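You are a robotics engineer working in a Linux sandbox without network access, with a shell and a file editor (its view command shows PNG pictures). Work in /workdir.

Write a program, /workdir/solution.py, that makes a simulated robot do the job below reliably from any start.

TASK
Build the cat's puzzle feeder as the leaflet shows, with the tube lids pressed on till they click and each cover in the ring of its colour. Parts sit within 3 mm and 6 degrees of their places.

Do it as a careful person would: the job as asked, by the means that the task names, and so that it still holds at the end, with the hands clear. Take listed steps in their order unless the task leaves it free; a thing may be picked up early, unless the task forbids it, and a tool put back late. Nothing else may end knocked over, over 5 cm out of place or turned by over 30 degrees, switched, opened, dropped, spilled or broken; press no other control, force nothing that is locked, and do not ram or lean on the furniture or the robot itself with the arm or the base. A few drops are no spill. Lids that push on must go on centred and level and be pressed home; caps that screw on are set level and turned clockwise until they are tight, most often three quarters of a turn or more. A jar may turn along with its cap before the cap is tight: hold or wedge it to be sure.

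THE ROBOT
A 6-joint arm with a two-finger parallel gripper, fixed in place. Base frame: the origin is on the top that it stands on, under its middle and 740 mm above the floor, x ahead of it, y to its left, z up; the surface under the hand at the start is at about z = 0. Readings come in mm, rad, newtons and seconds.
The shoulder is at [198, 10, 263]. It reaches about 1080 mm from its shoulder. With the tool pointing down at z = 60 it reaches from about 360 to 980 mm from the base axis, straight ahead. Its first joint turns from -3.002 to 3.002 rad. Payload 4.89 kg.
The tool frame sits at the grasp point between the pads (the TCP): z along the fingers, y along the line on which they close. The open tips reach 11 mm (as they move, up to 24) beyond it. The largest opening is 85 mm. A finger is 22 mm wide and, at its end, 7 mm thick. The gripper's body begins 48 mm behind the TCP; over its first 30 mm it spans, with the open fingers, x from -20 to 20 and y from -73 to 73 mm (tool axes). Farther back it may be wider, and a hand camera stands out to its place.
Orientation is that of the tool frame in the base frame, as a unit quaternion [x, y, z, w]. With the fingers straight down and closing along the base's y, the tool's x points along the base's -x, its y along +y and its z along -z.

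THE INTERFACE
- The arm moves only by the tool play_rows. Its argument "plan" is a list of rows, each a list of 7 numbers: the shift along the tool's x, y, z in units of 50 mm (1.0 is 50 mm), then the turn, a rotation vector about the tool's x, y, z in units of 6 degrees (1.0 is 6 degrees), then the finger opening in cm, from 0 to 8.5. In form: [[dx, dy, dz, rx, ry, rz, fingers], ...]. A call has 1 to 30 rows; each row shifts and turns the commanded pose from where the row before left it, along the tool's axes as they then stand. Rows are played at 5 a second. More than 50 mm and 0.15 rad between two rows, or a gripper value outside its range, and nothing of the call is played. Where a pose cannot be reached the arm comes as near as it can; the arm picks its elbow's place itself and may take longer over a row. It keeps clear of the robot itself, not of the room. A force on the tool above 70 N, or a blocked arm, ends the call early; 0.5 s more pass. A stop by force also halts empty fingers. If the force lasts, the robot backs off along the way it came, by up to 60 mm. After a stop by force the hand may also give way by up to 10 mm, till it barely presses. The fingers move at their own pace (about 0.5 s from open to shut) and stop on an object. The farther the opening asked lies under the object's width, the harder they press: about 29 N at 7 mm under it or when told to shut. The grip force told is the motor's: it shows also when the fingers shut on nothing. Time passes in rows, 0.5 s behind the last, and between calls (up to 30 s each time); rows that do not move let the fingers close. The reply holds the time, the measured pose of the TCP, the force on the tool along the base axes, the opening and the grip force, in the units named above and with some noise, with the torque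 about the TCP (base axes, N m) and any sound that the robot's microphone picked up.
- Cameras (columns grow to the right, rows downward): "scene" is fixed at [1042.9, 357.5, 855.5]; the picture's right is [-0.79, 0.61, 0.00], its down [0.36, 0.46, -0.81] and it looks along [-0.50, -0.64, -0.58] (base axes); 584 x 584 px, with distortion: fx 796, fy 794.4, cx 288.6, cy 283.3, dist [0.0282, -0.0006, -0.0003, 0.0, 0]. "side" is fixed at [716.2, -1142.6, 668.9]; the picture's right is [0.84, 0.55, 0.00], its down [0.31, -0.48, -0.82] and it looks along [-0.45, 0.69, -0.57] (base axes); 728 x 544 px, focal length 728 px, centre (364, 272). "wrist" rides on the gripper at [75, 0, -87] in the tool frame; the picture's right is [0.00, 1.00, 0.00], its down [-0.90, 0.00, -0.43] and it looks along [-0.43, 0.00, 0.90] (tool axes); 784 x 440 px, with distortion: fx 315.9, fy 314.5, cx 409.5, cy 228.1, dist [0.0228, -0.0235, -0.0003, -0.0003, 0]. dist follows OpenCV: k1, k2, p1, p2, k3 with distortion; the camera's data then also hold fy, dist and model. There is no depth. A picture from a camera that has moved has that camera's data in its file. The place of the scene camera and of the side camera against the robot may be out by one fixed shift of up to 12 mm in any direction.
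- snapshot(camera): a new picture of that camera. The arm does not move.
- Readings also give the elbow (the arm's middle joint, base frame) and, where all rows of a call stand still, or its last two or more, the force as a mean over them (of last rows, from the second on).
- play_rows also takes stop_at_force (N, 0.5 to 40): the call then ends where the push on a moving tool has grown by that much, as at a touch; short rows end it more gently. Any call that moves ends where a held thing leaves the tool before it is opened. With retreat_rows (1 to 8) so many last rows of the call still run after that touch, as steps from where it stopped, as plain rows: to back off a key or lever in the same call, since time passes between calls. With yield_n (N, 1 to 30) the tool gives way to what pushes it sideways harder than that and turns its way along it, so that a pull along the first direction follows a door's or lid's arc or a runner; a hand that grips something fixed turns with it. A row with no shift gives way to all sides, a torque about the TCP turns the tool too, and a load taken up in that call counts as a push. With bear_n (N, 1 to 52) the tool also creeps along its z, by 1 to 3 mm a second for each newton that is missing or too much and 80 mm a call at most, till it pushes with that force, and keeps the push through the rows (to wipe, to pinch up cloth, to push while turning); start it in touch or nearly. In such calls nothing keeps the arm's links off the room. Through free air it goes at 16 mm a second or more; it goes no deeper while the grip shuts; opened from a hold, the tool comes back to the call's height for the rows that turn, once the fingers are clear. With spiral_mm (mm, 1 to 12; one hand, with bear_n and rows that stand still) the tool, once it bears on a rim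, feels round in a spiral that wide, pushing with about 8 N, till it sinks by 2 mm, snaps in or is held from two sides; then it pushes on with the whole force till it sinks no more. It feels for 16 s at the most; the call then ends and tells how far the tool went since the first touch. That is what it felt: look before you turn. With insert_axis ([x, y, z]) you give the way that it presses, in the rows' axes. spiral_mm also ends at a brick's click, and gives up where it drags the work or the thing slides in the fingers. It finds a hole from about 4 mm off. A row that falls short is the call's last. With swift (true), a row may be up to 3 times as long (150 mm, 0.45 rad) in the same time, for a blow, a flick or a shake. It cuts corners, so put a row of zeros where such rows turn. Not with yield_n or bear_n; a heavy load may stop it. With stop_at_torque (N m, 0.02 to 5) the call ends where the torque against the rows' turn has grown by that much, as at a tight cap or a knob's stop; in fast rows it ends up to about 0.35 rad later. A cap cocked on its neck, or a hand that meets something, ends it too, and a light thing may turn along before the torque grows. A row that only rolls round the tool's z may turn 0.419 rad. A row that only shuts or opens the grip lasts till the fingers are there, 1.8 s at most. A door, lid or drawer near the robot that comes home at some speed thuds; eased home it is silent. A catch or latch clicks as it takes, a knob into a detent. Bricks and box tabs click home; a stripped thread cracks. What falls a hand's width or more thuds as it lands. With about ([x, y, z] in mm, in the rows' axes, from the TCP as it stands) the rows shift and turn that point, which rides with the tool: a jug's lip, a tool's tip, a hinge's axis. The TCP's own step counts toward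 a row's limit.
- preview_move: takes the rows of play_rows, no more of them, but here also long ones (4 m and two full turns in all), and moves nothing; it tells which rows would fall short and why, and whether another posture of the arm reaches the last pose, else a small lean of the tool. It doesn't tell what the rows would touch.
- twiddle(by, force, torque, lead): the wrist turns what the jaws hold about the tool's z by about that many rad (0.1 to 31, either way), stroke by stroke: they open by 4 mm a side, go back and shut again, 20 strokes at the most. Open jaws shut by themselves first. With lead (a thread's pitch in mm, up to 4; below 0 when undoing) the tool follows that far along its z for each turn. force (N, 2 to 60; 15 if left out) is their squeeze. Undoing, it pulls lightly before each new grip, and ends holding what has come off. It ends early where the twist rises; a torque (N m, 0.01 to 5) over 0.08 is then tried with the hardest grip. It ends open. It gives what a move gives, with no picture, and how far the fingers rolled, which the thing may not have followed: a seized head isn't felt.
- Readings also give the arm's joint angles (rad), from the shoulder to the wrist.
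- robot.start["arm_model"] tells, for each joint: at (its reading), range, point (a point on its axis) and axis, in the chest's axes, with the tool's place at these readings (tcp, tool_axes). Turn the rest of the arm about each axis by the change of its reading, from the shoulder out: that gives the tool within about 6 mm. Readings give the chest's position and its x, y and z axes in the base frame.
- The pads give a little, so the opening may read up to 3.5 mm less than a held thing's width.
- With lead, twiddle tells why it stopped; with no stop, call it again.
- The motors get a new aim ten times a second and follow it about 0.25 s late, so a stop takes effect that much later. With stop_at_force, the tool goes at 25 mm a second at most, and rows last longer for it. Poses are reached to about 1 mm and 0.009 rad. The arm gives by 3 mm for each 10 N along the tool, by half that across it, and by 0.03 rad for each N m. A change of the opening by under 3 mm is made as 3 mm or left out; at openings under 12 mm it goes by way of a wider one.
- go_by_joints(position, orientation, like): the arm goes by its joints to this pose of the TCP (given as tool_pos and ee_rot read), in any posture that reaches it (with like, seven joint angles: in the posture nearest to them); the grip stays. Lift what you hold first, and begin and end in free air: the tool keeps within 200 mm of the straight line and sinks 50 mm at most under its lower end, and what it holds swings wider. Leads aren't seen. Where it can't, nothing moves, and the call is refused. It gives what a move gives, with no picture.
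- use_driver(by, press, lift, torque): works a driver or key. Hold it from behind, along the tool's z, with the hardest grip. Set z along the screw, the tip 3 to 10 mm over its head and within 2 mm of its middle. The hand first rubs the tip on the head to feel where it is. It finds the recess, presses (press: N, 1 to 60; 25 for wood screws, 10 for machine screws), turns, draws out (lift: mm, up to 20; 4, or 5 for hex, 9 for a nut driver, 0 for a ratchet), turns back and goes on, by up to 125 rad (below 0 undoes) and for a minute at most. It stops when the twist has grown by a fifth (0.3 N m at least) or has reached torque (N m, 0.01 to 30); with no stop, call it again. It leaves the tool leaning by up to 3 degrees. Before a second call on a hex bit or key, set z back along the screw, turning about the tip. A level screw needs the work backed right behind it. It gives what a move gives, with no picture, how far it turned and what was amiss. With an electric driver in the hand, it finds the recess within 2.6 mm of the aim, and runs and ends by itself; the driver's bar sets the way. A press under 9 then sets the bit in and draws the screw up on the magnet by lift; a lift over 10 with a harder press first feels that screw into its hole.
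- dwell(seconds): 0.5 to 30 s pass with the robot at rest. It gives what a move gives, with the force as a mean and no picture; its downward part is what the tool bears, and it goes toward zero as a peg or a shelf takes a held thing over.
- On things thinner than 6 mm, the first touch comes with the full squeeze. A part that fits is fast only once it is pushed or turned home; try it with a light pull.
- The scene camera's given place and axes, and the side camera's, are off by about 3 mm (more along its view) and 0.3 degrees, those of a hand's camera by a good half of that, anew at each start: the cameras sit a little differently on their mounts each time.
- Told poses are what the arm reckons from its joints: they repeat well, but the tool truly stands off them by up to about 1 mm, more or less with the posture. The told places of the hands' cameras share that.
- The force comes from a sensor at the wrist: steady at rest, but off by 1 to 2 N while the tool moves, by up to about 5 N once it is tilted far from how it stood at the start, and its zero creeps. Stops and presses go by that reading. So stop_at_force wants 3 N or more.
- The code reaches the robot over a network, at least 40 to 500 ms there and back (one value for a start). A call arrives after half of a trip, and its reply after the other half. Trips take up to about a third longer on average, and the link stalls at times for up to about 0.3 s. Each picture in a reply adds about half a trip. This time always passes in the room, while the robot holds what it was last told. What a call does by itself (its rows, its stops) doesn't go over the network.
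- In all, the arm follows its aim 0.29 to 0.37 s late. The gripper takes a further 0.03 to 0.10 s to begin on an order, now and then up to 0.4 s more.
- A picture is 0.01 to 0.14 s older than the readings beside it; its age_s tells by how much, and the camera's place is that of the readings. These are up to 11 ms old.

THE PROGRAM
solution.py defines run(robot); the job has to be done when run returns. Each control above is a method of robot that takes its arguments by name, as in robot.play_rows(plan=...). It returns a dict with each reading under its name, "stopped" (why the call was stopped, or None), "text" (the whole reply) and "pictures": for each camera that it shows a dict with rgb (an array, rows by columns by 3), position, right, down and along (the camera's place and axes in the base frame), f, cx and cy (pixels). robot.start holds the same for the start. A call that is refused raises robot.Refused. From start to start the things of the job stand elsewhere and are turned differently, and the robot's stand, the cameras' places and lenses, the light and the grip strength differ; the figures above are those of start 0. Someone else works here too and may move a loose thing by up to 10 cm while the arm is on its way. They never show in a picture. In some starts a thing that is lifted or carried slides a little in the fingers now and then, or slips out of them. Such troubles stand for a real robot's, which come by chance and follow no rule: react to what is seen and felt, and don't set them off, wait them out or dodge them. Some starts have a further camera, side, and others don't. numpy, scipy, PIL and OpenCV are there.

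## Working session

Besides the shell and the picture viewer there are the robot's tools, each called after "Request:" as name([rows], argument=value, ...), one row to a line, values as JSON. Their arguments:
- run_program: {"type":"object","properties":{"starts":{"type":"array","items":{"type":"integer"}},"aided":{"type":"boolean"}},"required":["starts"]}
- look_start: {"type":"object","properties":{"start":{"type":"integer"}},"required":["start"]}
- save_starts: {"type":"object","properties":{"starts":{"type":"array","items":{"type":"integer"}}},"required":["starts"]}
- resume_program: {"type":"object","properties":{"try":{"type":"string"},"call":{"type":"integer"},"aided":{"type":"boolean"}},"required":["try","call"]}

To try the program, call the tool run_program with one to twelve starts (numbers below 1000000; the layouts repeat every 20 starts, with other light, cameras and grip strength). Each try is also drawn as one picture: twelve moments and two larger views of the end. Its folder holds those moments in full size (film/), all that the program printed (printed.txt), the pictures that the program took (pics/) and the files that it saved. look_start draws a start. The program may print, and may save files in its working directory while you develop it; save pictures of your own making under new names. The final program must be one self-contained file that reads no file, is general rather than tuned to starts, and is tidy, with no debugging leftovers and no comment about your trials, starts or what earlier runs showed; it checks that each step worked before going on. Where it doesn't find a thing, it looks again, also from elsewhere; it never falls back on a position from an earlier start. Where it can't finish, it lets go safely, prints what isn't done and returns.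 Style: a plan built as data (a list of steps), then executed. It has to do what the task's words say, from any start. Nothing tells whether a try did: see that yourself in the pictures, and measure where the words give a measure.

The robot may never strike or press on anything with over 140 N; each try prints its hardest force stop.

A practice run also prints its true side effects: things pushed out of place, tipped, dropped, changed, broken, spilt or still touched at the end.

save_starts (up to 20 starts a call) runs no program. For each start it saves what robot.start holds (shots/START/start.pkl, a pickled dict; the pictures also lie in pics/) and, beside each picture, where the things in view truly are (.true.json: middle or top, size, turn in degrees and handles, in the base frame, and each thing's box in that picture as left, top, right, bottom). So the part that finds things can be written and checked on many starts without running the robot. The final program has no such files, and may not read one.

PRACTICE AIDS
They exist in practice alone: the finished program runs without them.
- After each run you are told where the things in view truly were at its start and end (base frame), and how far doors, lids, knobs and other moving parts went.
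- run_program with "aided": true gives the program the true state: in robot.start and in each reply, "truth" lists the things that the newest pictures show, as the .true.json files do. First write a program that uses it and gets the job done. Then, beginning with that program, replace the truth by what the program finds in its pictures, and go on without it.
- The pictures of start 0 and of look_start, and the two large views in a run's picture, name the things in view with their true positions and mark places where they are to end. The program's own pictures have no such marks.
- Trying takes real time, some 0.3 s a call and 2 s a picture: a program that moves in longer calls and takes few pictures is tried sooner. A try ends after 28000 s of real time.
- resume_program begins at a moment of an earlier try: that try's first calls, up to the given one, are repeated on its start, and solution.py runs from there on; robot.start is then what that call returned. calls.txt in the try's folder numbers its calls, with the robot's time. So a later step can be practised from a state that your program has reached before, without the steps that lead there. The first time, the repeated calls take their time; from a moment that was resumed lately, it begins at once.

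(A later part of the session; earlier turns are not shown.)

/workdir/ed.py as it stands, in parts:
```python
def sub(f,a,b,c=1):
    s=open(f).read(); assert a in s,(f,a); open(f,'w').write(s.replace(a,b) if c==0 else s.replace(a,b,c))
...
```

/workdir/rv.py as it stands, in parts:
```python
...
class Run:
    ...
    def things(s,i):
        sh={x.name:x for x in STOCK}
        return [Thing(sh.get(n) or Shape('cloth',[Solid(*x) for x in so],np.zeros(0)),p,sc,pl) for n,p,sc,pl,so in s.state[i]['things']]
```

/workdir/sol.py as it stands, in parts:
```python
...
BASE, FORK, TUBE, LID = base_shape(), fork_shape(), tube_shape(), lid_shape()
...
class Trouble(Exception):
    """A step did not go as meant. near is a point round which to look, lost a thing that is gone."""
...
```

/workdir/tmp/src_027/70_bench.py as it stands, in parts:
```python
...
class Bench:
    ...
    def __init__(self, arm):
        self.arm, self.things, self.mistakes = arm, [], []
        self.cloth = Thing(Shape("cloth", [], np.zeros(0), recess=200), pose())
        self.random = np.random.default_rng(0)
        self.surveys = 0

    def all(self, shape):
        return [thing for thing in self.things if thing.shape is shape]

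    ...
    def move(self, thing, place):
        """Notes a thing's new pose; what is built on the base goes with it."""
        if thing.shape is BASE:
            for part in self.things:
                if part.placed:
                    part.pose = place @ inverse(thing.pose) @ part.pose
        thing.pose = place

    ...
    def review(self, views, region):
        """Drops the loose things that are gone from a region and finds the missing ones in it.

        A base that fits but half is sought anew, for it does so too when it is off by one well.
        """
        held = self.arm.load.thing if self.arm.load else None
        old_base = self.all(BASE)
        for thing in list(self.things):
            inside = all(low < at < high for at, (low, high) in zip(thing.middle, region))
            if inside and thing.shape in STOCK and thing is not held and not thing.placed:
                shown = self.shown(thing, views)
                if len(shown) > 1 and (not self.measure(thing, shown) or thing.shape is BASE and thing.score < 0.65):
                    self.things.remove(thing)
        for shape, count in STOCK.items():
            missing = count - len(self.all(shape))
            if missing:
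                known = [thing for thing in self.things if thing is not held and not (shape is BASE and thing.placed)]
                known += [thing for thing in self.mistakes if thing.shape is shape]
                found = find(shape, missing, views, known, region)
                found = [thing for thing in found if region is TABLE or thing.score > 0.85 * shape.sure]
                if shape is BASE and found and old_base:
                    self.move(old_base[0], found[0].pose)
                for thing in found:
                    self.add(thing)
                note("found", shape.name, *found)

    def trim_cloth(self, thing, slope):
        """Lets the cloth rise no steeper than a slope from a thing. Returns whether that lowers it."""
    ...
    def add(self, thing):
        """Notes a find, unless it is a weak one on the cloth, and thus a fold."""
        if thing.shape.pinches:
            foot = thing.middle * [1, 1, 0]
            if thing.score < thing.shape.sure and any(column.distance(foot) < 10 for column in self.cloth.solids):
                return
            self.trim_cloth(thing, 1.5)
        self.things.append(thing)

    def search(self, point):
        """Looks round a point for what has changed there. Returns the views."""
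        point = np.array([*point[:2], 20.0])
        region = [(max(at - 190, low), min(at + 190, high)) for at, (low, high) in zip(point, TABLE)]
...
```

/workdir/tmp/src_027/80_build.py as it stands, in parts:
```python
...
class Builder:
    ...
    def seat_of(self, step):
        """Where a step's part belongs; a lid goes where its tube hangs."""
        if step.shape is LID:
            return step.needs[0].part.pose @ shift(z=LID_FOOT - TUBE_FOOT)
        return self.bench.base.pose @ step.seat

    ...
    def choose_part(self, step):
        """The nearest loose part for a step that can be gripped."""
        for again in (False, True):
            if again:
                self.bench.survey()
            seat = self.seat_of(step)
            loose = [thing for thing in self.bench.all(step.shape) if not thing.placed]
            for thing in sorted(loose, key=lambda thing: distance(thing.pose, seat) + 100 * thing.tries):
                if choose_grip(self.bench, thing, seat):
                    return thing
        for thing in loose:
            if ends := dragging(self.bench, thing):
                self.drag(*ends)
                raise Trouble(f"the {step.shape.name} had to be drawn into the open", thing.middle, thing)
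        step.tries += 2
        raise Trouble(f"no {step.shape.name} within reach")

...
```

```bash
cd /workdir; cat src/50_kin.py src/60_arm.py src/75_grip.py
```

```text
# ---------------------------------------------------------------- the arm as a model

class Kinematics:
    """The six joints in the posture that the arm works in: elbow up, wrist ahead."""

    def __init__(self, start):
        model = start["arm_model"]
        used = [i for i, (low, high) in enumerate(model["range"]) if high > low]
        chest = np.array(start["chest position"])
        points = np.array(model["point"])[used] + chest
        axes = np.array(model["axis"])[used]
        tcp = np.array(model["tcp"]) + chest
        side = axes[1]
        self.origin = points[0]
        self.offsets = (points[1:5] - self.origin) @ side
        self.upper = np.linalg.norm(np.cross(points[2] - points[1], side))
        self.fore = np.linalg.norm(np.cross(points[3] - points[2], side))
        self.wrist = abs((tcp - points[4]) @ axes[4])
        self.tool = abs((tcp - points[4]) @ axes[5])
        self.limits = np.array(model["range"])[used]
        self.limits += [0.05, -0.05]
        self.limits[2], self.limits[4] = (0.17, 2.775), (0.35, np.pi - 0.35)
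        self.refused = []       # joint angles to which the arm would not go

    def joints(self, tools, margin=0.03):
        """Joint angles for tool poses (n, 4, 4), with nan where there are none.

        Without a margin to the joints' limits, poses near refused ones count too.
        """
        x, z = tools[:, :3, 0], tools[:, :3, 2]
        centre = tools[:, :3, 3] - self.tool * z - self.origin
        with np.errstate(invalid="ignore"):
            q1 = np.arctan2(centre[:, 1], centre[:, 0])
            q1 -= np.arcsin(self.offsets[3] / np.hypot(centre[:, 0], centre[:, 1]))
            ahead = np.c_[np.cos(q1), np.sin(q1), 0 * q1]
            side = np.cross(Z, ahead)
            link = unit(np.cross(z, side))
            wrist = centre - self.wrist * link
            out, up = np.sum(wrist * ahead, 1), wrist[:, 2]
            q3 = np.arccos((out ** 2 + up ** 2 - self.upper ** 2 - self.fore ** 2)
                           / (2 * self.upper * self.fore))
            q2 = np.arctan2(out, up)
            q2 -= np.arctan2(self.fore * np.sin(q3), self.upper + self.fore * np.cos(q3))
            q4 = q2 + q3 + np.arctan2(link[:, 2], np.sum(link * ahead, 1))
            q5 = np.arccos(np.sum(z * side, 1))
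            q6 = np.arctan2(np.sum(x * np.cross(link, z), 1), -np.sum(x * link, 1))
            q = np.c_[q1, q2, q3, q4, q5, q6]
            q[~np.all((q >= self.limits[:, 0] + margin) & (q <= self.limits[:, 1] - margin), 1)] = np.nan
            for refused in self.refused if margin > 0 else ():
                q[np.abs(q - refused).max(1) < 0.25] = np.nan
        return q

    def chain(self, q):
        """Tool poses and the links, as (from, to, radius), for joint angles (n, 6)."""
        ahead = np.c_[np.cos(q[:, 0]), np.sin(q[:, 0]), np.zeros(len(q))]
        side = np.cross(Z, ahead)

        def toward(angle):
            return np.sin(angle)[:, None] * ahead + np.cos(angle)[:, None] * Z

        elbow = self.origin + self.upper * toward(q[:, 1])
        wrist = elbow + self.fore * toward(q[:, 1] + q[:, 2])
        link = toward(q[:, 1] + q[:, 2] - q[:, 3] + np.pi / 2)
        z = np.cos(q[:, 4:5]) * side + np.sin(q[:, 4:5]) * np.cross(side, link)
        x = -np.cos(q[:, 5:6]) * link + np.sin(q[:, 5:6]) * np.cross(link, z)
        upper, fore, _, outer = (offset * side for offset in self.offsets)
        centre = wrist + outer + self.wrist * link
        tools = np.tile(np.eye(4), (len(q), 1, 1))
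        tools[:, :3] = np.stack([x, np.cross(z, x), z, centre + self.tool * z], -1)
        links = [(self.origin + 0 * side, self.origin + 1.05 * upper, 62),
                 (self.origin + upper, elbow + upper, 54),
                 (elbow + fore, wrist + fore, 42),
                 (elbow + fore, elbow + 1.05 * upper, 60),
                 (wrist - 20 * side, wrist + outer, 43),
                 (wrist + outer - 15 * link, centre + 10 * link, 43),
                 (centre - 20 * z, centre + (self.tool - 115) * z, 43)]
        return tools, links


def finger_reach(opening):
    """How far the finger tips stand beyond the TCP; they swing forward as they shut."""
    return 11 + 0.92 * (np.sqrt(57.15 ** 2 - (opening / 2 - 4.85) ** 2) - 43)


def hand_balls(opening):
    """The gripper and its camera as balls (x, y, z, radius) in the tool frame."""
    tip, gap, outer = finger_reach(opening), opening / 2, 50 + 0.12 * opening
    balls = [(x, gap + 3.6, tip - z, 3.6) for x in (-7.6, 0, 7.6) for z in (3.6, 10, 17, 24, 31)]
    balls += [(x, gap + y, tip, 0) for x in (-11, 11) for y in (0, 7)]
    balls += [(0, gap + 7.5, tip - z, 7.5) for z in (19, 27, 35)]
    balls += [(x, gap + y, tip - z, 11) for x in (-6, 6) for y, z in ((9, 46), (23, 52))]
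    balls += [(x, y * outer, z, 15) for x in (-6, 6) for y in (0.6, 1) for z in (-60, -80)]
    balls += [(75, y, -97, 20) for y in (8, 26)] + [(48, 10, -110, 20)]
    balls += [(x, -y, z, radius) for x, y, z, radius in balls]
    return np.array(balls + [(0, 0, -70, 22), (0, 0, -100, 38)])


def segment_distance(points, start, end):
    """From points (n, m, 3) to n segments."""
    line, offset = (end - start)[:, None], points - start[:, None]
    share = np.clip(np.sum(offset * line, -1) / np.sum(line * line, -1), 0, 1)
    return np.linalg.norm(offset - share[..., None] * line, axis=-1)


STAND = [box((-300, 150), (-212, 212), (70, 100)), cylinder(76, 100, 185).moved(shift(60)),
         box((-300, -42), (-330, -110), (150, 600))]
ARM_MARGIN = 10.0
CARRY = 150.0           # a height that clears the parts and the finished feeder


class Space:
    """Tells how much room the arm, its hand and a load have among a set of solids."""

    def __init__(self, kinematics, solids, opening, load=(), carry=CARRY):
        self.kinematics, self.solids, self.carry = kinematics, list(solids) + STAND, carry
        self.balls = np.vstack([hand_balls(opening), *load])
        self.middles = np.array([solid.pose[:3, 3] for solid in self.solids])
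        self.reaches = np.array([np.abs(solid.pose[:3, :3]) @ solid.half for solid in self.solids])

    def room(self, q):
        """The least clearance, up to 40, for each set of joint angles; negative where it is nan."""
        valid = ~np.isnan(q[:, 0])
        room = np.full(len(q), -1000.0)
        if not valid.any():
            return room
        tools, links = self.kinematics.chain(q[valid])
        groups = [(transform(tools, self.balls[:, :3]), self.balls[:, 3])]
        gaps = [segment_distance(groups[0][0], a, b) - self.balls[:, 3] - radius for a, b, radius in links[:3]]
        for a, b, radius in links[1:]:
            count = int(np.linalg.norm(a[0] - b[0]) / 35) + 2
            groups.append((np.linspace(a, b, count, axis=1), radius + ARM_MARGIN))
        for points, radii in groups:
            low, high = points.min((0, 1)) - np.max(radii) - 40, points.max((0, 1)) + np.max(radii) + 40
            near = np.all((self.middles + self.reaches > low) & (self.middles - self.reaches < high), 1)
            gaps += [self.solids[i].distance(points) - radii for i in np.flatnonzero(near)]
            gaps.append(points[..., 2] - radii)
        room[valid] = np.min([gap.min(1) for gap in gaps], 0).clip(max=40)
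        return room

    def room_at(self, tools):
        return self.room(self.kinematics.joints(np.asarray(tools)))

    def room_along(self, start, end):
        """The least clearance on the straight line between two tool poses."""
        count = int(distance(start, end) / 8) + 3
        return self.room_at([between(start, end, s) for s in np.linspace(0, 1, count)]).min()

    def sweep(self, a, b):
        """Joint angles from a to b, so close that no part of the arm skips an obstacle."""
        span = np.abs(b - a) @ [900, 900, 550, 350, 350, 120]
        return np.linspace(a, b, int(span / 14) + 2)

    def way(self, start, goal):
        """Joint angles that lead from one tool pose to another with room to spare, or None."""
        ends = self.kinematics.joints(np.array([start, goal]), margin=-0.04)
        if np.isnan(ends).any():
            return None
        room = self.room(ends)

        def clear(corners, wanted):
            q = np.vstack([self.sweep(a, b) for a, b in zip(corners, corners[1:])])
            tcp = self.kinematics.chain(q)[0][:, :3, 3]
            needed = np.full(len(q), wanted)
            for end, end_room in zip((start, goal), room):
                away = np.linalg.norm(tcp - end[:3, 3], axis=1)
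                needed = np.minimum(needed, end_room - 1.5 + 0.1 * away)
            return np.all(self.room(q[::6]) >= needed[::6]) and np.all(self.room(q) >= needed)

        for wanted in (25.0, 10.0):
            for stops in self.detours(start, goal):
                passed = self.kinematics.joints(np.reshape(stops, (-1, 4, 4)), margin=0.001)
                corners = np.vstack([ends[0], passed, ends[1]])
                if not np.isnan(corners).any() and clear(corners, wanted):
                    return corners
        return None

    def detours(self, start, goal):
        """Lists of poses to pass through: over everything that may stand on the table first.

        A load stays low as long as it can, so that it would not fall far.
        """
        def lowest(tool):
            return np.min(transform(tool, self.balls[:, :3])[:, 2] - self.balls[:, 3])

        def raised(tool, height):
            return shift(z=max(height - lowest(tool), 0)) @ tool

        def backed(tool):
            return tool @ shift(z=-90)

        away = (start - goal)[:3, 3] * [1, 1, 0]
        if distance(start, goal) < 130:
            yield []
        if self.carry < CARRY:
            for back in (100, 150):
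                if np.linalg.norm(away) > back + 40 and lowest(goal) > self.carry + 40:
                    before = shift(*back * unit(away)) @ goal
                    yield [raised(start, self.carry), shift(z=self.carry - lowest(goal)) @ before, before]
            yield [raised(start, self.carry), raised(goal, self.carry)]
        for height in (CARRY, 210, 300):
            yield [raised(start, height), raised(goal, height)]
            yield [raised(backed(start), height), raised(backed(goal), height)]
        yield []
        middle = (start[:3, 3] + goal[:3, 3]) / 2
        hubs = [pose((x, y, z)) @ hand(yaw) for z in (280, 380) for x in (430, 560)
                for y in (np.clip(middle[1], -650, -300), -480) for yaw in (-50, -140, 40)]
        for hub in hubs:
            for first in (raised(start, 250), backed(start), raised(start, 130), start):
                for last in (raised(goal, 250), backed(goal), raised(goal, 130), goal):
                    yield [first, hub, last]


# ---------------------------------------------------------------- moving the arm

class Trouble(Exception):
    """A step did not go as meant. near is a point round which to look, lost a thing that is gone."""

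    def __init__(self, text, near=None, lost=None):
        super().__init__(text)
        self.near, self.lost = near, lost


@dataclass
class Load:
    """A part in the fingers: its pose in the tool frame and the width at which it is held."""
    thing: Thing
    hold: np.ndarray
    width: float
    taken: np.ndarray = None    # the hold in which it was picked up; its thing keeps the pose that it had then
    doubtful: bool = False      # it has slid far or would not go in, and wants a new grip

    @property
    def balls(self):
        balls = self.thing.shape.balls
        return np.c_[transform(self.hold, balls[:, :3]), balls[:, 3]]


class Arm:
    """Moves the tool to poses in the base frame."""

    def __init__(self, robot):
        self.robot, self.reading = robot, robot.start
        self.kinematics = Kinematics(robot.start)
        self.aim = self.tool
        self.opening = min(self.width, 85.0)
        self.load = None
        self.clicked = False
        facing = inverse(self.tool) @ camera_pose(robot.start["pictures"]["wrist"])
        self.mount = Mount(pose(CAMERA_PLACE, facing[:3, :3]))
        self.camera_gaps = []

    @property
    def tool(self):
        return pose(self.reading["tool_pos"], Rotation.from_quat(self.reading["ee_rot"]).as_matrix())

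    @property
    def width(self):
        return self.reading["grip_width"]

    def rows(self, poses):
        steps = [difference(a, b) for a, b in zip([self.aim, *poses], poses)]
        return [[*map(float, step[:3] / 50), *map(float, np.degrees(step[3:]) / 6), self.opening / 10]
                for step in steps]

    def play(self, poses, **options):
        """Plays one row for each pose. Returns whether a touch that was asked for ended it."""
        while poses:
            batch, poses = poses[:30], poses[30:]
            try:
                self.reading = self.robot.play_rows(plan=self.rows(batch), **options)
            except self.robot.Refused as refusal:
                raise Trouble(f"a move was refused: {refusal}") from refusal
            self.clicked |= "snap" in str(self.reading.get("heard"))
            stopped = self.reading["stopped"] or ""
            if "out of reach" in self.reading["text"] and distance(self.tool, batch[-1]) > 3:
                self.kinematics.refused += list(self.kinematics.joints(np.array([self.tool, batch[-1]]), -0.04))
                stopped = stopped or "a pose is out of reach"
            touched = "as much as was asked" in stopped
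            if touched:
                way = unit(batch[-1][:3, 3] - [self.aim, *batch][-2][:3, 3])
                self.aim = shift(*way * (way @ (self.tool - batch[-1])[:3, 3])) @ batch[-1]
            else:
                self.aim = self.tool if stopped else batch[-1]
            if self.load and self.width < self.load.width - 5:
                thing, self.load = self.load.thing, None
                raise Trouble(f"the {thing.shape.name} slipped out", self.tool[:3, 3], thing)
            if touched:
                return True
            if "left the tool" in stopped:
                poses = batch[np.argmin([distance(tool, self.aim) for tool in batch]):] + poses
            elif stopped:
                raise Trouble(stopped, self.tool[:3, 3])
        return False

    def line(self, goal, step=25.0, **options):
        change = difference(self.aim, goal)
        count = int(max(np.linalg.norm(change[:3]) / step, np.linalg.norm(change[3:]) / 0.12)) + 1
        return self.play([between(self.aim, goal, (i + 1) / count) for i in range(count)], **options)

    def rise(self, height, step=15.0):
        self.line(shift(z=height) @ self.aim, step)

    def miss(self, tool):
        """The level shift by which the foot of the load, or else the TCP, stands beside its place."""
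        foot = self.load.hold if self.load else pose()
        return shift(*((tool - self.tool) @ foot)[:2, 3])

    def sink(self, line, depth, **options):
        """Goes slowly down the vertical through a pose, taking up what the arm stands beside it."""
        start = self.miss(line) @ self.aim
        depths = np.linspace(0, depth, max(int(depth / 1.5), 1) + 1)[1:]
        return self.play([shift(z=-down) @ start for down in depths], **options)

    def follow(self, corners, **options):
        """Goes slowly from corner to corner, taking up what the arm stands beside the first."""
        self.line(corners[0], 6)
        miss, poses = self.miss(corners[0]), []
        for a, b in zip(corners, corners[1:]):
            change = difference(a, b)
            count = int(max(np.linalg.norm(change[:3]) / 1.3, np.linalg.norm(change[3:]) / 0.04, 1))
            poses += [miss @ between(a, b, (i + 1) / count) for i in range(count)]
        return self.play(poses, **options)

    def travel(self, corners, goal):
        """Goes to a pose by way of the given joint angles."""
        poses = []
        for a, b in zip(corners, corners[1:]):
            fine = self.kinematics.chain(np.linspace(a, b, 400 if np.abs(b - a).max() > 1e-4 else 0))[0]
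            for index, tool in enumerate(fine):
                last = poses[-1] if poses else self.aim
                turned = np.arccos(np.clip((np.sum(last[:3, :3] * tool[:3, :3]) - 1) / 2, -1, 1))
                if distance(last, tool) > (26 if self.load else 36) or turned > 0.125 or index == len(fine) - 1:
                    poses.append(tool)
        self.play(poses + [goal])
        if distance(self.tool, goal) > 2.5:
            self.aim = self.tool
            self.line(goal)

    def fingers(self, opening):
        opening = float(np.clip(opening, 0, 85))
        if abs(opening - self.opening) > 0.5:
            self.opening = opening
            self.play([self.aim])

    def picture(self):
        """A picture, with its camera's place freed of the fixed shift against the arm's readings."""
        picture = self.robot.snapshot(camera="wrist")["pictures"]["wrist"]
        self.camera_gaps.append((self.tool @ self.mount.told)[:3, 3] - picture["position"])
        return {**picture, "position": picture["position"] + np.median(self.camera_gaps, 0)}

    def look(self, picture=None):
        """A view in which the gripper and what it holds are masked."""
        hidden = [solid.moved(self.load.hold).hull() for solid in self.load.thing.shape.solids] if self.load else []
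        return View(picture or self.picture(), self.mount, self.width, hidden)


# ---------------------------------------------------------------- choosing grips

SPARE_OPENING = 12.0        # how much wider than a part the fingers come down
HOVER = 60.0                # how far back the hand waits before it takes a part


@cache
def holds(shape, first_lean):
    """Ways to hold a shape: its poses in the tool frame, the widths, and what each costs."""
    rows = []
    for choice, (width, yaws, height, depths) in enumerate(shape.pinches):
        for lean in first_lean + np.arange(-180, 180, 7.5):
            for rank, depth in enumerate(depths):
                for offset in (0, -7.5, 7.5) if lean else (0,):
                    tool = turn(Y, 180 + lean) @ shift(offset, 0, depth - finger_reach(width))
                    cost = 2 * (lean != 0) + 3 * (abs(lean) > shape.slant) + abs(lean) / 30
                    cost += 1.2 * rank + abs(offset) / 10 + 3 * choice
                    rows += [(inverse(shift(z=height) @ turn(Z, yaw) @ tool), width, cost) for yaw in yaws]
    return [np.array(column) for column in zip(*rows)]


def turns_of(shape):
    """The turns about its own axis that leave a part as good as before."""
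    return np.array([turn(Z, angle) for angle in np.arange(0, 360, shape.period or 15)])


def least_room(space, tools, moves):
    """The least clearance of each tool pose over some moves, given as functions of the poses."""
    room = np.full(len(tools), np.inf)
    for move in moves:
        open_ = room > 0
        if open_.any():
            room[open_] = np.minimum(room[open_], space.room_at(move(tools[open_])))
    return room


def upward(*heights):
    return [lambda tools, height=height: shift(z=height) @ tools for height in heights]


def backward(*lengths):
    return [lambda tools, length=length: tools @ shift(z=-length) for length in lengths]


def roll_cost(arm, tools):
    """A small cost for turning the wrist far."""
    q = arm.kinematics.joints(np.concatenate([arm.aim[None], tools]))
    return np.nan_to_num(np.abs(q[1:, 5] - q[0, 5]) / 4, nan=1.0)


def awkwardness(bench, points):
    """How much nearer or farther than the arm likes best some points lie."""
    return np.abs(np.linalg.norm((points - bench.arm.kinematics.origin)[:, :2], axis=1) - 610)


def seating(bench, load, seat, carrier=None):
    """The pose, among those as good as the seat, in which the hand sets a part in best; or None."""
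    if 180 - tilt(load.hold) > load.thing.shape.slant or tilt(load.thing.pose) > 6:
        return None
    seats = seat @ turns_of(load.thing.shape)
    tools = seats @ inverse(load.hold)
    space = bench.space(load.width + SPARE_OPENING, without=[load.thing])
    room = least_room(space, tools, upward(0, 20, 50, 90))
    cost = roll_cost(bench.arm, tools) - np.minimum(room, 8) / 2
    if carrier:
        cost += 12 * np.abs(tools[:, :3, 1] @ seat[:3, 0])
    cost[room < 2] = np.inf
    return seats[np.argmin(cost)] if np.isfinite(cost).any() else None


def staging(bench, load, near, or_lying):
    """A pose on the bare table in which the hand can leave a part; or None.

    The part is to stand or fall upright there. Failing that, it may be laid down as it lay, but
    within easy reach and with its top toward the robot.
    """
    shape, shoulder = load.thing.shape, bench.arm.kinematics.origin
    cells = grid(((200, 581), (-860, -99)), 20)
    others = bench.solids(load.thing) + STAND
    clearance = np.min([solid.distance(cells + z * Z) for z in (5, 80) for solid in others], 0)
    awkward = awkwardness(bench, cells)
    order = np.argsort(np.linalg.norm(cells - near, axis=1) / 8 - np.minimum(clearance, 110))
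    space = bench.space(load.width + SPARE_OPENING, without=[load.thing])
    ways = [([turn(load.hold[1, :3], angle) for angle in {topple, -topple}], 220, 0) for topple in shape.topples]
    if or_lying:
        ways.append(([pose(rotation=load.thing.pose[:3, :3]) @ shift(*-shape.middle)], 130, 8))
    for attitudes, limit, facing in ways:
        stances = np.array([turn(Z, yaw) @ attitude for yaw in ALL_ROUND for attitude in attitudes])
        stances[:, 2, 3] -= transform(stances, shape.hull)[..., 2].min(1)
        for cell in cells[order[(clearance[order] > 55) & (awkward[order] < limit)][:200:20]]:
            places = shift(*cell) @ stances
            tools = places @ inverse(load.hold)
            room = least_room(space, tools, upward(0, 40) + backward(25, HOVER))
            cost = roll_cost(bench.arm, tools) - np.minimum(room, 10)
            cost += facing * places[:, :2, 2] @ unit((cell - shoulder)[:2])
            if room.max() > 1.5:
                return places[np.argmin(np.where(room > 1.5, cost, np.inf))]
    return None


def best_grip(bench, thing, seat, first_lean=0.0, first_yaw=0.0, or_lying=False):
    """The best hold on a thing from which it can be seated, or else left on the table; or None."""
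    poses, widths, costs = holds(thing.shape, first_lean)
    poses = poses @ turn(Z, first_yaw * thing.shape.round)
    tools = thing.pose @ inverse(poses)
    lean = np.degrees(np.arccos(np.clip(-tools[:, 2, 2], -1, 1)))
    costs = costs + lean / 20 + 6 * np.abs(tools[:, 2, 1]) + roll_cost(bench.arm, tools)
    order = np.argsort(costs)
    order = order[(lean[order] < 85) & ~np.isnan(bench.arm.kinematics.joints(tools[order])[:, 0])]
    hopeless = set()
    for first in range(0, len(order), 100):
        batch = order[first:first + 100]
        room, ease = np.zeros((2, len(batch)))
        for width in set(widths[batch]):
            same = widths[batch] == width
            wide, shut = bench.space(width + SPARE_OPENING), bench.space(width, without=[thing])
            room[same] = least_room(wide, tools[batch[same]], backward(0, 12, 25, 40, HOVER))
            same &= room > 1.5
            if same.any():
                room[same] = np.minimum(least_room(shut, tools[batch[same]], upward(0, 12, 25)),
                                        bench.space(width + 5).room_at(tools[batch[same]]))
                ease[same] = bench.space(width + SPARE_OPENING, without=[thing]).room_at(shift(z=8) @ tools[batch[same]])
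        ranked = np.argsort(costs[batch] - 0.4 * np.minimum(ease, 9))
        for index in batch[ranked[room[ranked] > 1.5]]:
            load, kind = Load(thing, poses[index], widths[index]), tuple(poses[index][:3, 2:].round(2).ravel())
            if seating(bench, load, seat) is not None:
                return load
            if kind not in hopeless and staging(bench, load, thing.middle, or_lying) is not None:
                return load
            hopeless.add(kind)
    return None


def choose_grip(bench, thing, seat):
    """Like best_grip. Where there is none, the hand may brush the cloth, holds in between
    are tried, and at last the thing may be just laid elsewhere."""
    load = best_grip(bench, thing, seat)
    for slope in (0.7, 0.45):
        if load is None and bench.trim_cloth(thing, slope):
            load = best_grip(bench, thing, seat)
    for or_lying in (False, True):
        for first_lean, first_yaw in ((0, 0), (3.75, 7.5), (1.9, -3.75), (-1.9, 3.75))[not or_lying:]:
            load = load or best_grip(bench, thing, seat, first_lean, first_yaw, or_lying)
    return load


def dragging(bench, thing):
    """Two tool poses between which the shut finger tips draw a low thing toward the open; or None."""
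    body = transform(thing.pose, thing.shape.balls[:, :3])
    if np.ptp(body[:, 2]) > 60:
        return None
    walls = [solid for solid in bench.solids(thing) + STAND if solid.hull()[:, 2].max() > body[:, 2].min() + 6]
    pulls = np.array([turn(Z, yaw)[:3, :3] @ (50 * X) for yaw in ALL_ROUND])
    gaps = np.min([wall.distance(body + np.linspace(0, pulls, 9)[:, :, None]).min(-1) for wall in walls], 0)
    gain = np.minimum(gaps[-1], 45) - np.maximum(awkwardness(bench, thing.middle + pulls), 130) / 2
    order = np.argsort(-gain)
    overhead = transform(thing.pose, np.outer([1, 0.6, 1.4], thing.shape.middle)) + 300 * Z
    backs = overhead - np.outer(np.min([solid.distance(overhead) for solid in thing.solids], 0), Z)
    tools = np.array([shift(*back) @ hand(yaw, lean) @ shift(11 * np.sign(lean), 0, -finger_reach(0))
                      for lean in (0, 15, -15, 30, -30, 45, -45) for back in backs for yaw in ALL_ROUND])
    space = bench.space(0.0, without=[thing])
    for pull in pulls[order[gaps.min(0)[order] > min(gaps[0, 0], 2) - 2]][:5]:
        moves = [lambda tools, share=share: shift(*share * pull) @ tools for share in (0.3, 0.6, 1)]
        free = np.flatnonzero(least_room(space, tools, upward(0, 20, 50) + moves) > 2)
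        if len(free):
            first = free[:12][np.argmin(roll_cost(bench.arm, tools[free[:12]]))]
            return tools[first], shift(*pull) @ tools[first]
    return None
```

```bash
cd /workdir; cat ed.py; cat tmp/inj.py; cat sm.sh; cat chk.py
```

```text
def sub(f,a,b,c=1):
    s=open(f).read(); assert a in s,(f,a); open(f,'w').write(s.replace(a,b) if c==0 else s.replace(a,b,c))
def cut(f,a,b,new):
    s=open(f).read(); i=s.index(a); j=s.index(b,i+1) if b else len(s); open(f,'w').write(s[:i]+new+s[j:])


_run=run
MAXT=8; LIMIT=2400
_init=Builder.__init__
def _i(self,robot): _init(self,robot); STATE['b']=self
Builder.__init__=_i
class Abort(BaseException): pass
class Spy:
    def __init__(self,r): self.r=r; self.start=r.start; self.Refused=r.Refused; self.widths=[]; self.w=85; self.state=[]; self.calls=[]
    def snap(self):
        b=STATE['b']; a=b.arm; m=a.mount
        return dict(things=[(t.shape.name,t.pose.copy(),t.score,t.placed,t.shape.solids if t.shape.name=='cloth' else None) for t in b.bench.things],
                    hold=(a.load.thing.shape.name,a.load.hold.copy()) if a.load else None,mount=(m.told,m.error.copy(),m.balance),aim=a.aim.copy(),tool=a.tool,opening=a.opening,
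                    held=[t for t in b.bench.all(a.load.thing.shape) if not t.placed].index(a.load.thing) if a.load and a.load.thing in b.bench.things else 0,
                    rings=tuple(s.shape.colour for s in sorted(b.steps[10:],key=lambda s:s.seat[0,3])) or ('green','red','blue'))
    def __getattr__(self,n):
        f=getattr(self.r,n)
        def g(**k):
            if sum('TROUBLE' in l for l in LOG)>=MAXT or STATE.get('t',0)>LIMIT: raise Abort()
            out=f(**k)
            if 'time_s' in out: STATE['t']=out['time_s']
            if 'grip_width' in out: self.w=out['grip_width']
            if n=='snapshot':
                STATE['pic']=STATE.get('pic',0)+1; self.widths.append(self.w); self.state.append(dict(self.snap(),truth=out.get('truth')))
            else: self.calls.append((n,k,STATE['b'].arm.aim.copy() if 'b' in STATE else None,{a:b for a,b in out.items() if a not in ('pictures','truth')}))
            if out.get('heard') and out['heard']!='snap': note('HEARD',out['heard'])
            if out.get('stopped') and 'as much as was asked' not in out['stopped']: note('STOPPED',out['stopped'],np.array(out['tool_pos']))
            return out
        return g
def run(robot):
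    import traceback,pickle
    spy=Spy(robot)
    try: _run(spy)
    except Abort: note('ABORT'); print('ABORT')
    except Exception: note('CRASH',traceback.format_exc()); print('CRASH',traceback.format_exc()[-600:])
    note('END'); pickle.dump({k:robot.start.get(k) for k in ('arm_model','chest position')},open('model.pkl','wb'))
    st=[dict(s,things=[(*t[:4],[(x.pose,x.half,x.rounding) for x in t[4]] if t[4] else None) for t in s['things']]) for s in spy.state]
    open('log.txt','w').write('\n'.join(LOG)+'\n'); pickle.dump(spy.widths,open('widths.pkl','wb')); pickle.dump(st,open('state.pkl','wb')); pickle.dump(spy.calls,open('calls.pkl','wb'))

MAXT=14
_ins=Builder.insert
WRONG={'fork 3':(55,-60,12),'tube 2':(-20,85,-8),'lid 2':(10,62,0),'red cover':(14,-9,3),'tube 3':(5,7,-3)}
def _insert(self,step):
    if step.name in WRONG:
        x,y,a=WRONG.pop(step.name); b=self.bench.base
        self.bench.move(b,shift(x,y)@b.pose@turn(Z,a)); note('INJECT',step.name,x,y,a)
    return _ins(self,step)
Builder.insert=_insert
#!/bin/bash
# summary of a run number
for d in $(ls -d /workdir/runs/$(printf %03d $1)_start* | sort -t t -k4 -n); do echo "== $(basename $d) $(tail -1 $d/log.txt | cut -c1-20) hops:$(grep -c ' lower ' $d/log.txt) hooks:$(grep -c ' hook ' $d/log.txt) stages:$(grep -c 'stage at' $d/log.txt)"; grep "TROUBLE\|CRASH\|ABORT\|SLID\|HEARD\|Error" $d/log.txt | cut -c1-${2:-110} | head -${3:-7}; done
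import sys,glob,pickle,numpy as np,re
for d in sorted(glob.glob('/workdir/runs/%03d_start*'%int(sys.argv[1]))):
    calls=pickle.load(open(d+'/calls.pkl','rb'))
    snaps=[round(c[3]['time_s']) for c in calls if 'snap' in str(c[3].get('heard'))]
    F=max(np.linalg.norm(c[3]['ft_force']) for c in calls)
    L=open(d+'/log.txt').read().splitlines()
    print(d.split('/')[-1],'snaps',snaps,'maxF',round(F),'cpu',L[-1].split()[1])
```

```bash
cd /workdir; cat > tmp/e.py <<'EOF'
from ed import *
f='src/70_bench.py'
sub(f,"""        self.random = np.random.default_rng(0)
""","""        self.last_base = None       # stays known while the base is sought, for the parts built on it
        self.random = np.random.default_rng(0)
""")
sub(f,"""        old_base = self.all(BASE)
""","")
sub(f,"""                if shape is BASE and found and old_base:
                    self.move(old_base[0], found[0].pose)
                for thing in found:""","""                for thing in found:""")
sub(f,"""            self.trim_cloth(thing, 1.5)
        self.things.append(thing)
""","""            self.trim_cloth(thing, 1.5)
        if thing.shape is BASE:
            self.move(self.last_base or thing, thing.pose)
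            self.last_base = thing
        self.things.append(thing)
""")
f='src/80_build.py'
sub(f,"""        raise Trouble(f"no {step.shape.name} within reach")""",
"""        weakest = min(loose, key=lambda thing: thing.score, default=None)
        raise Trouble(f"no {step.shape.name} within reach", self.seat_of(step)[:3, 3], weakest)""")
EOF
PYTHONPATH=. python3 tmp/e.py; ./build.sh sol.py; python3 -c "import sol"; ./build.sh solution.py devrun.py
```

```text
(no output)
```

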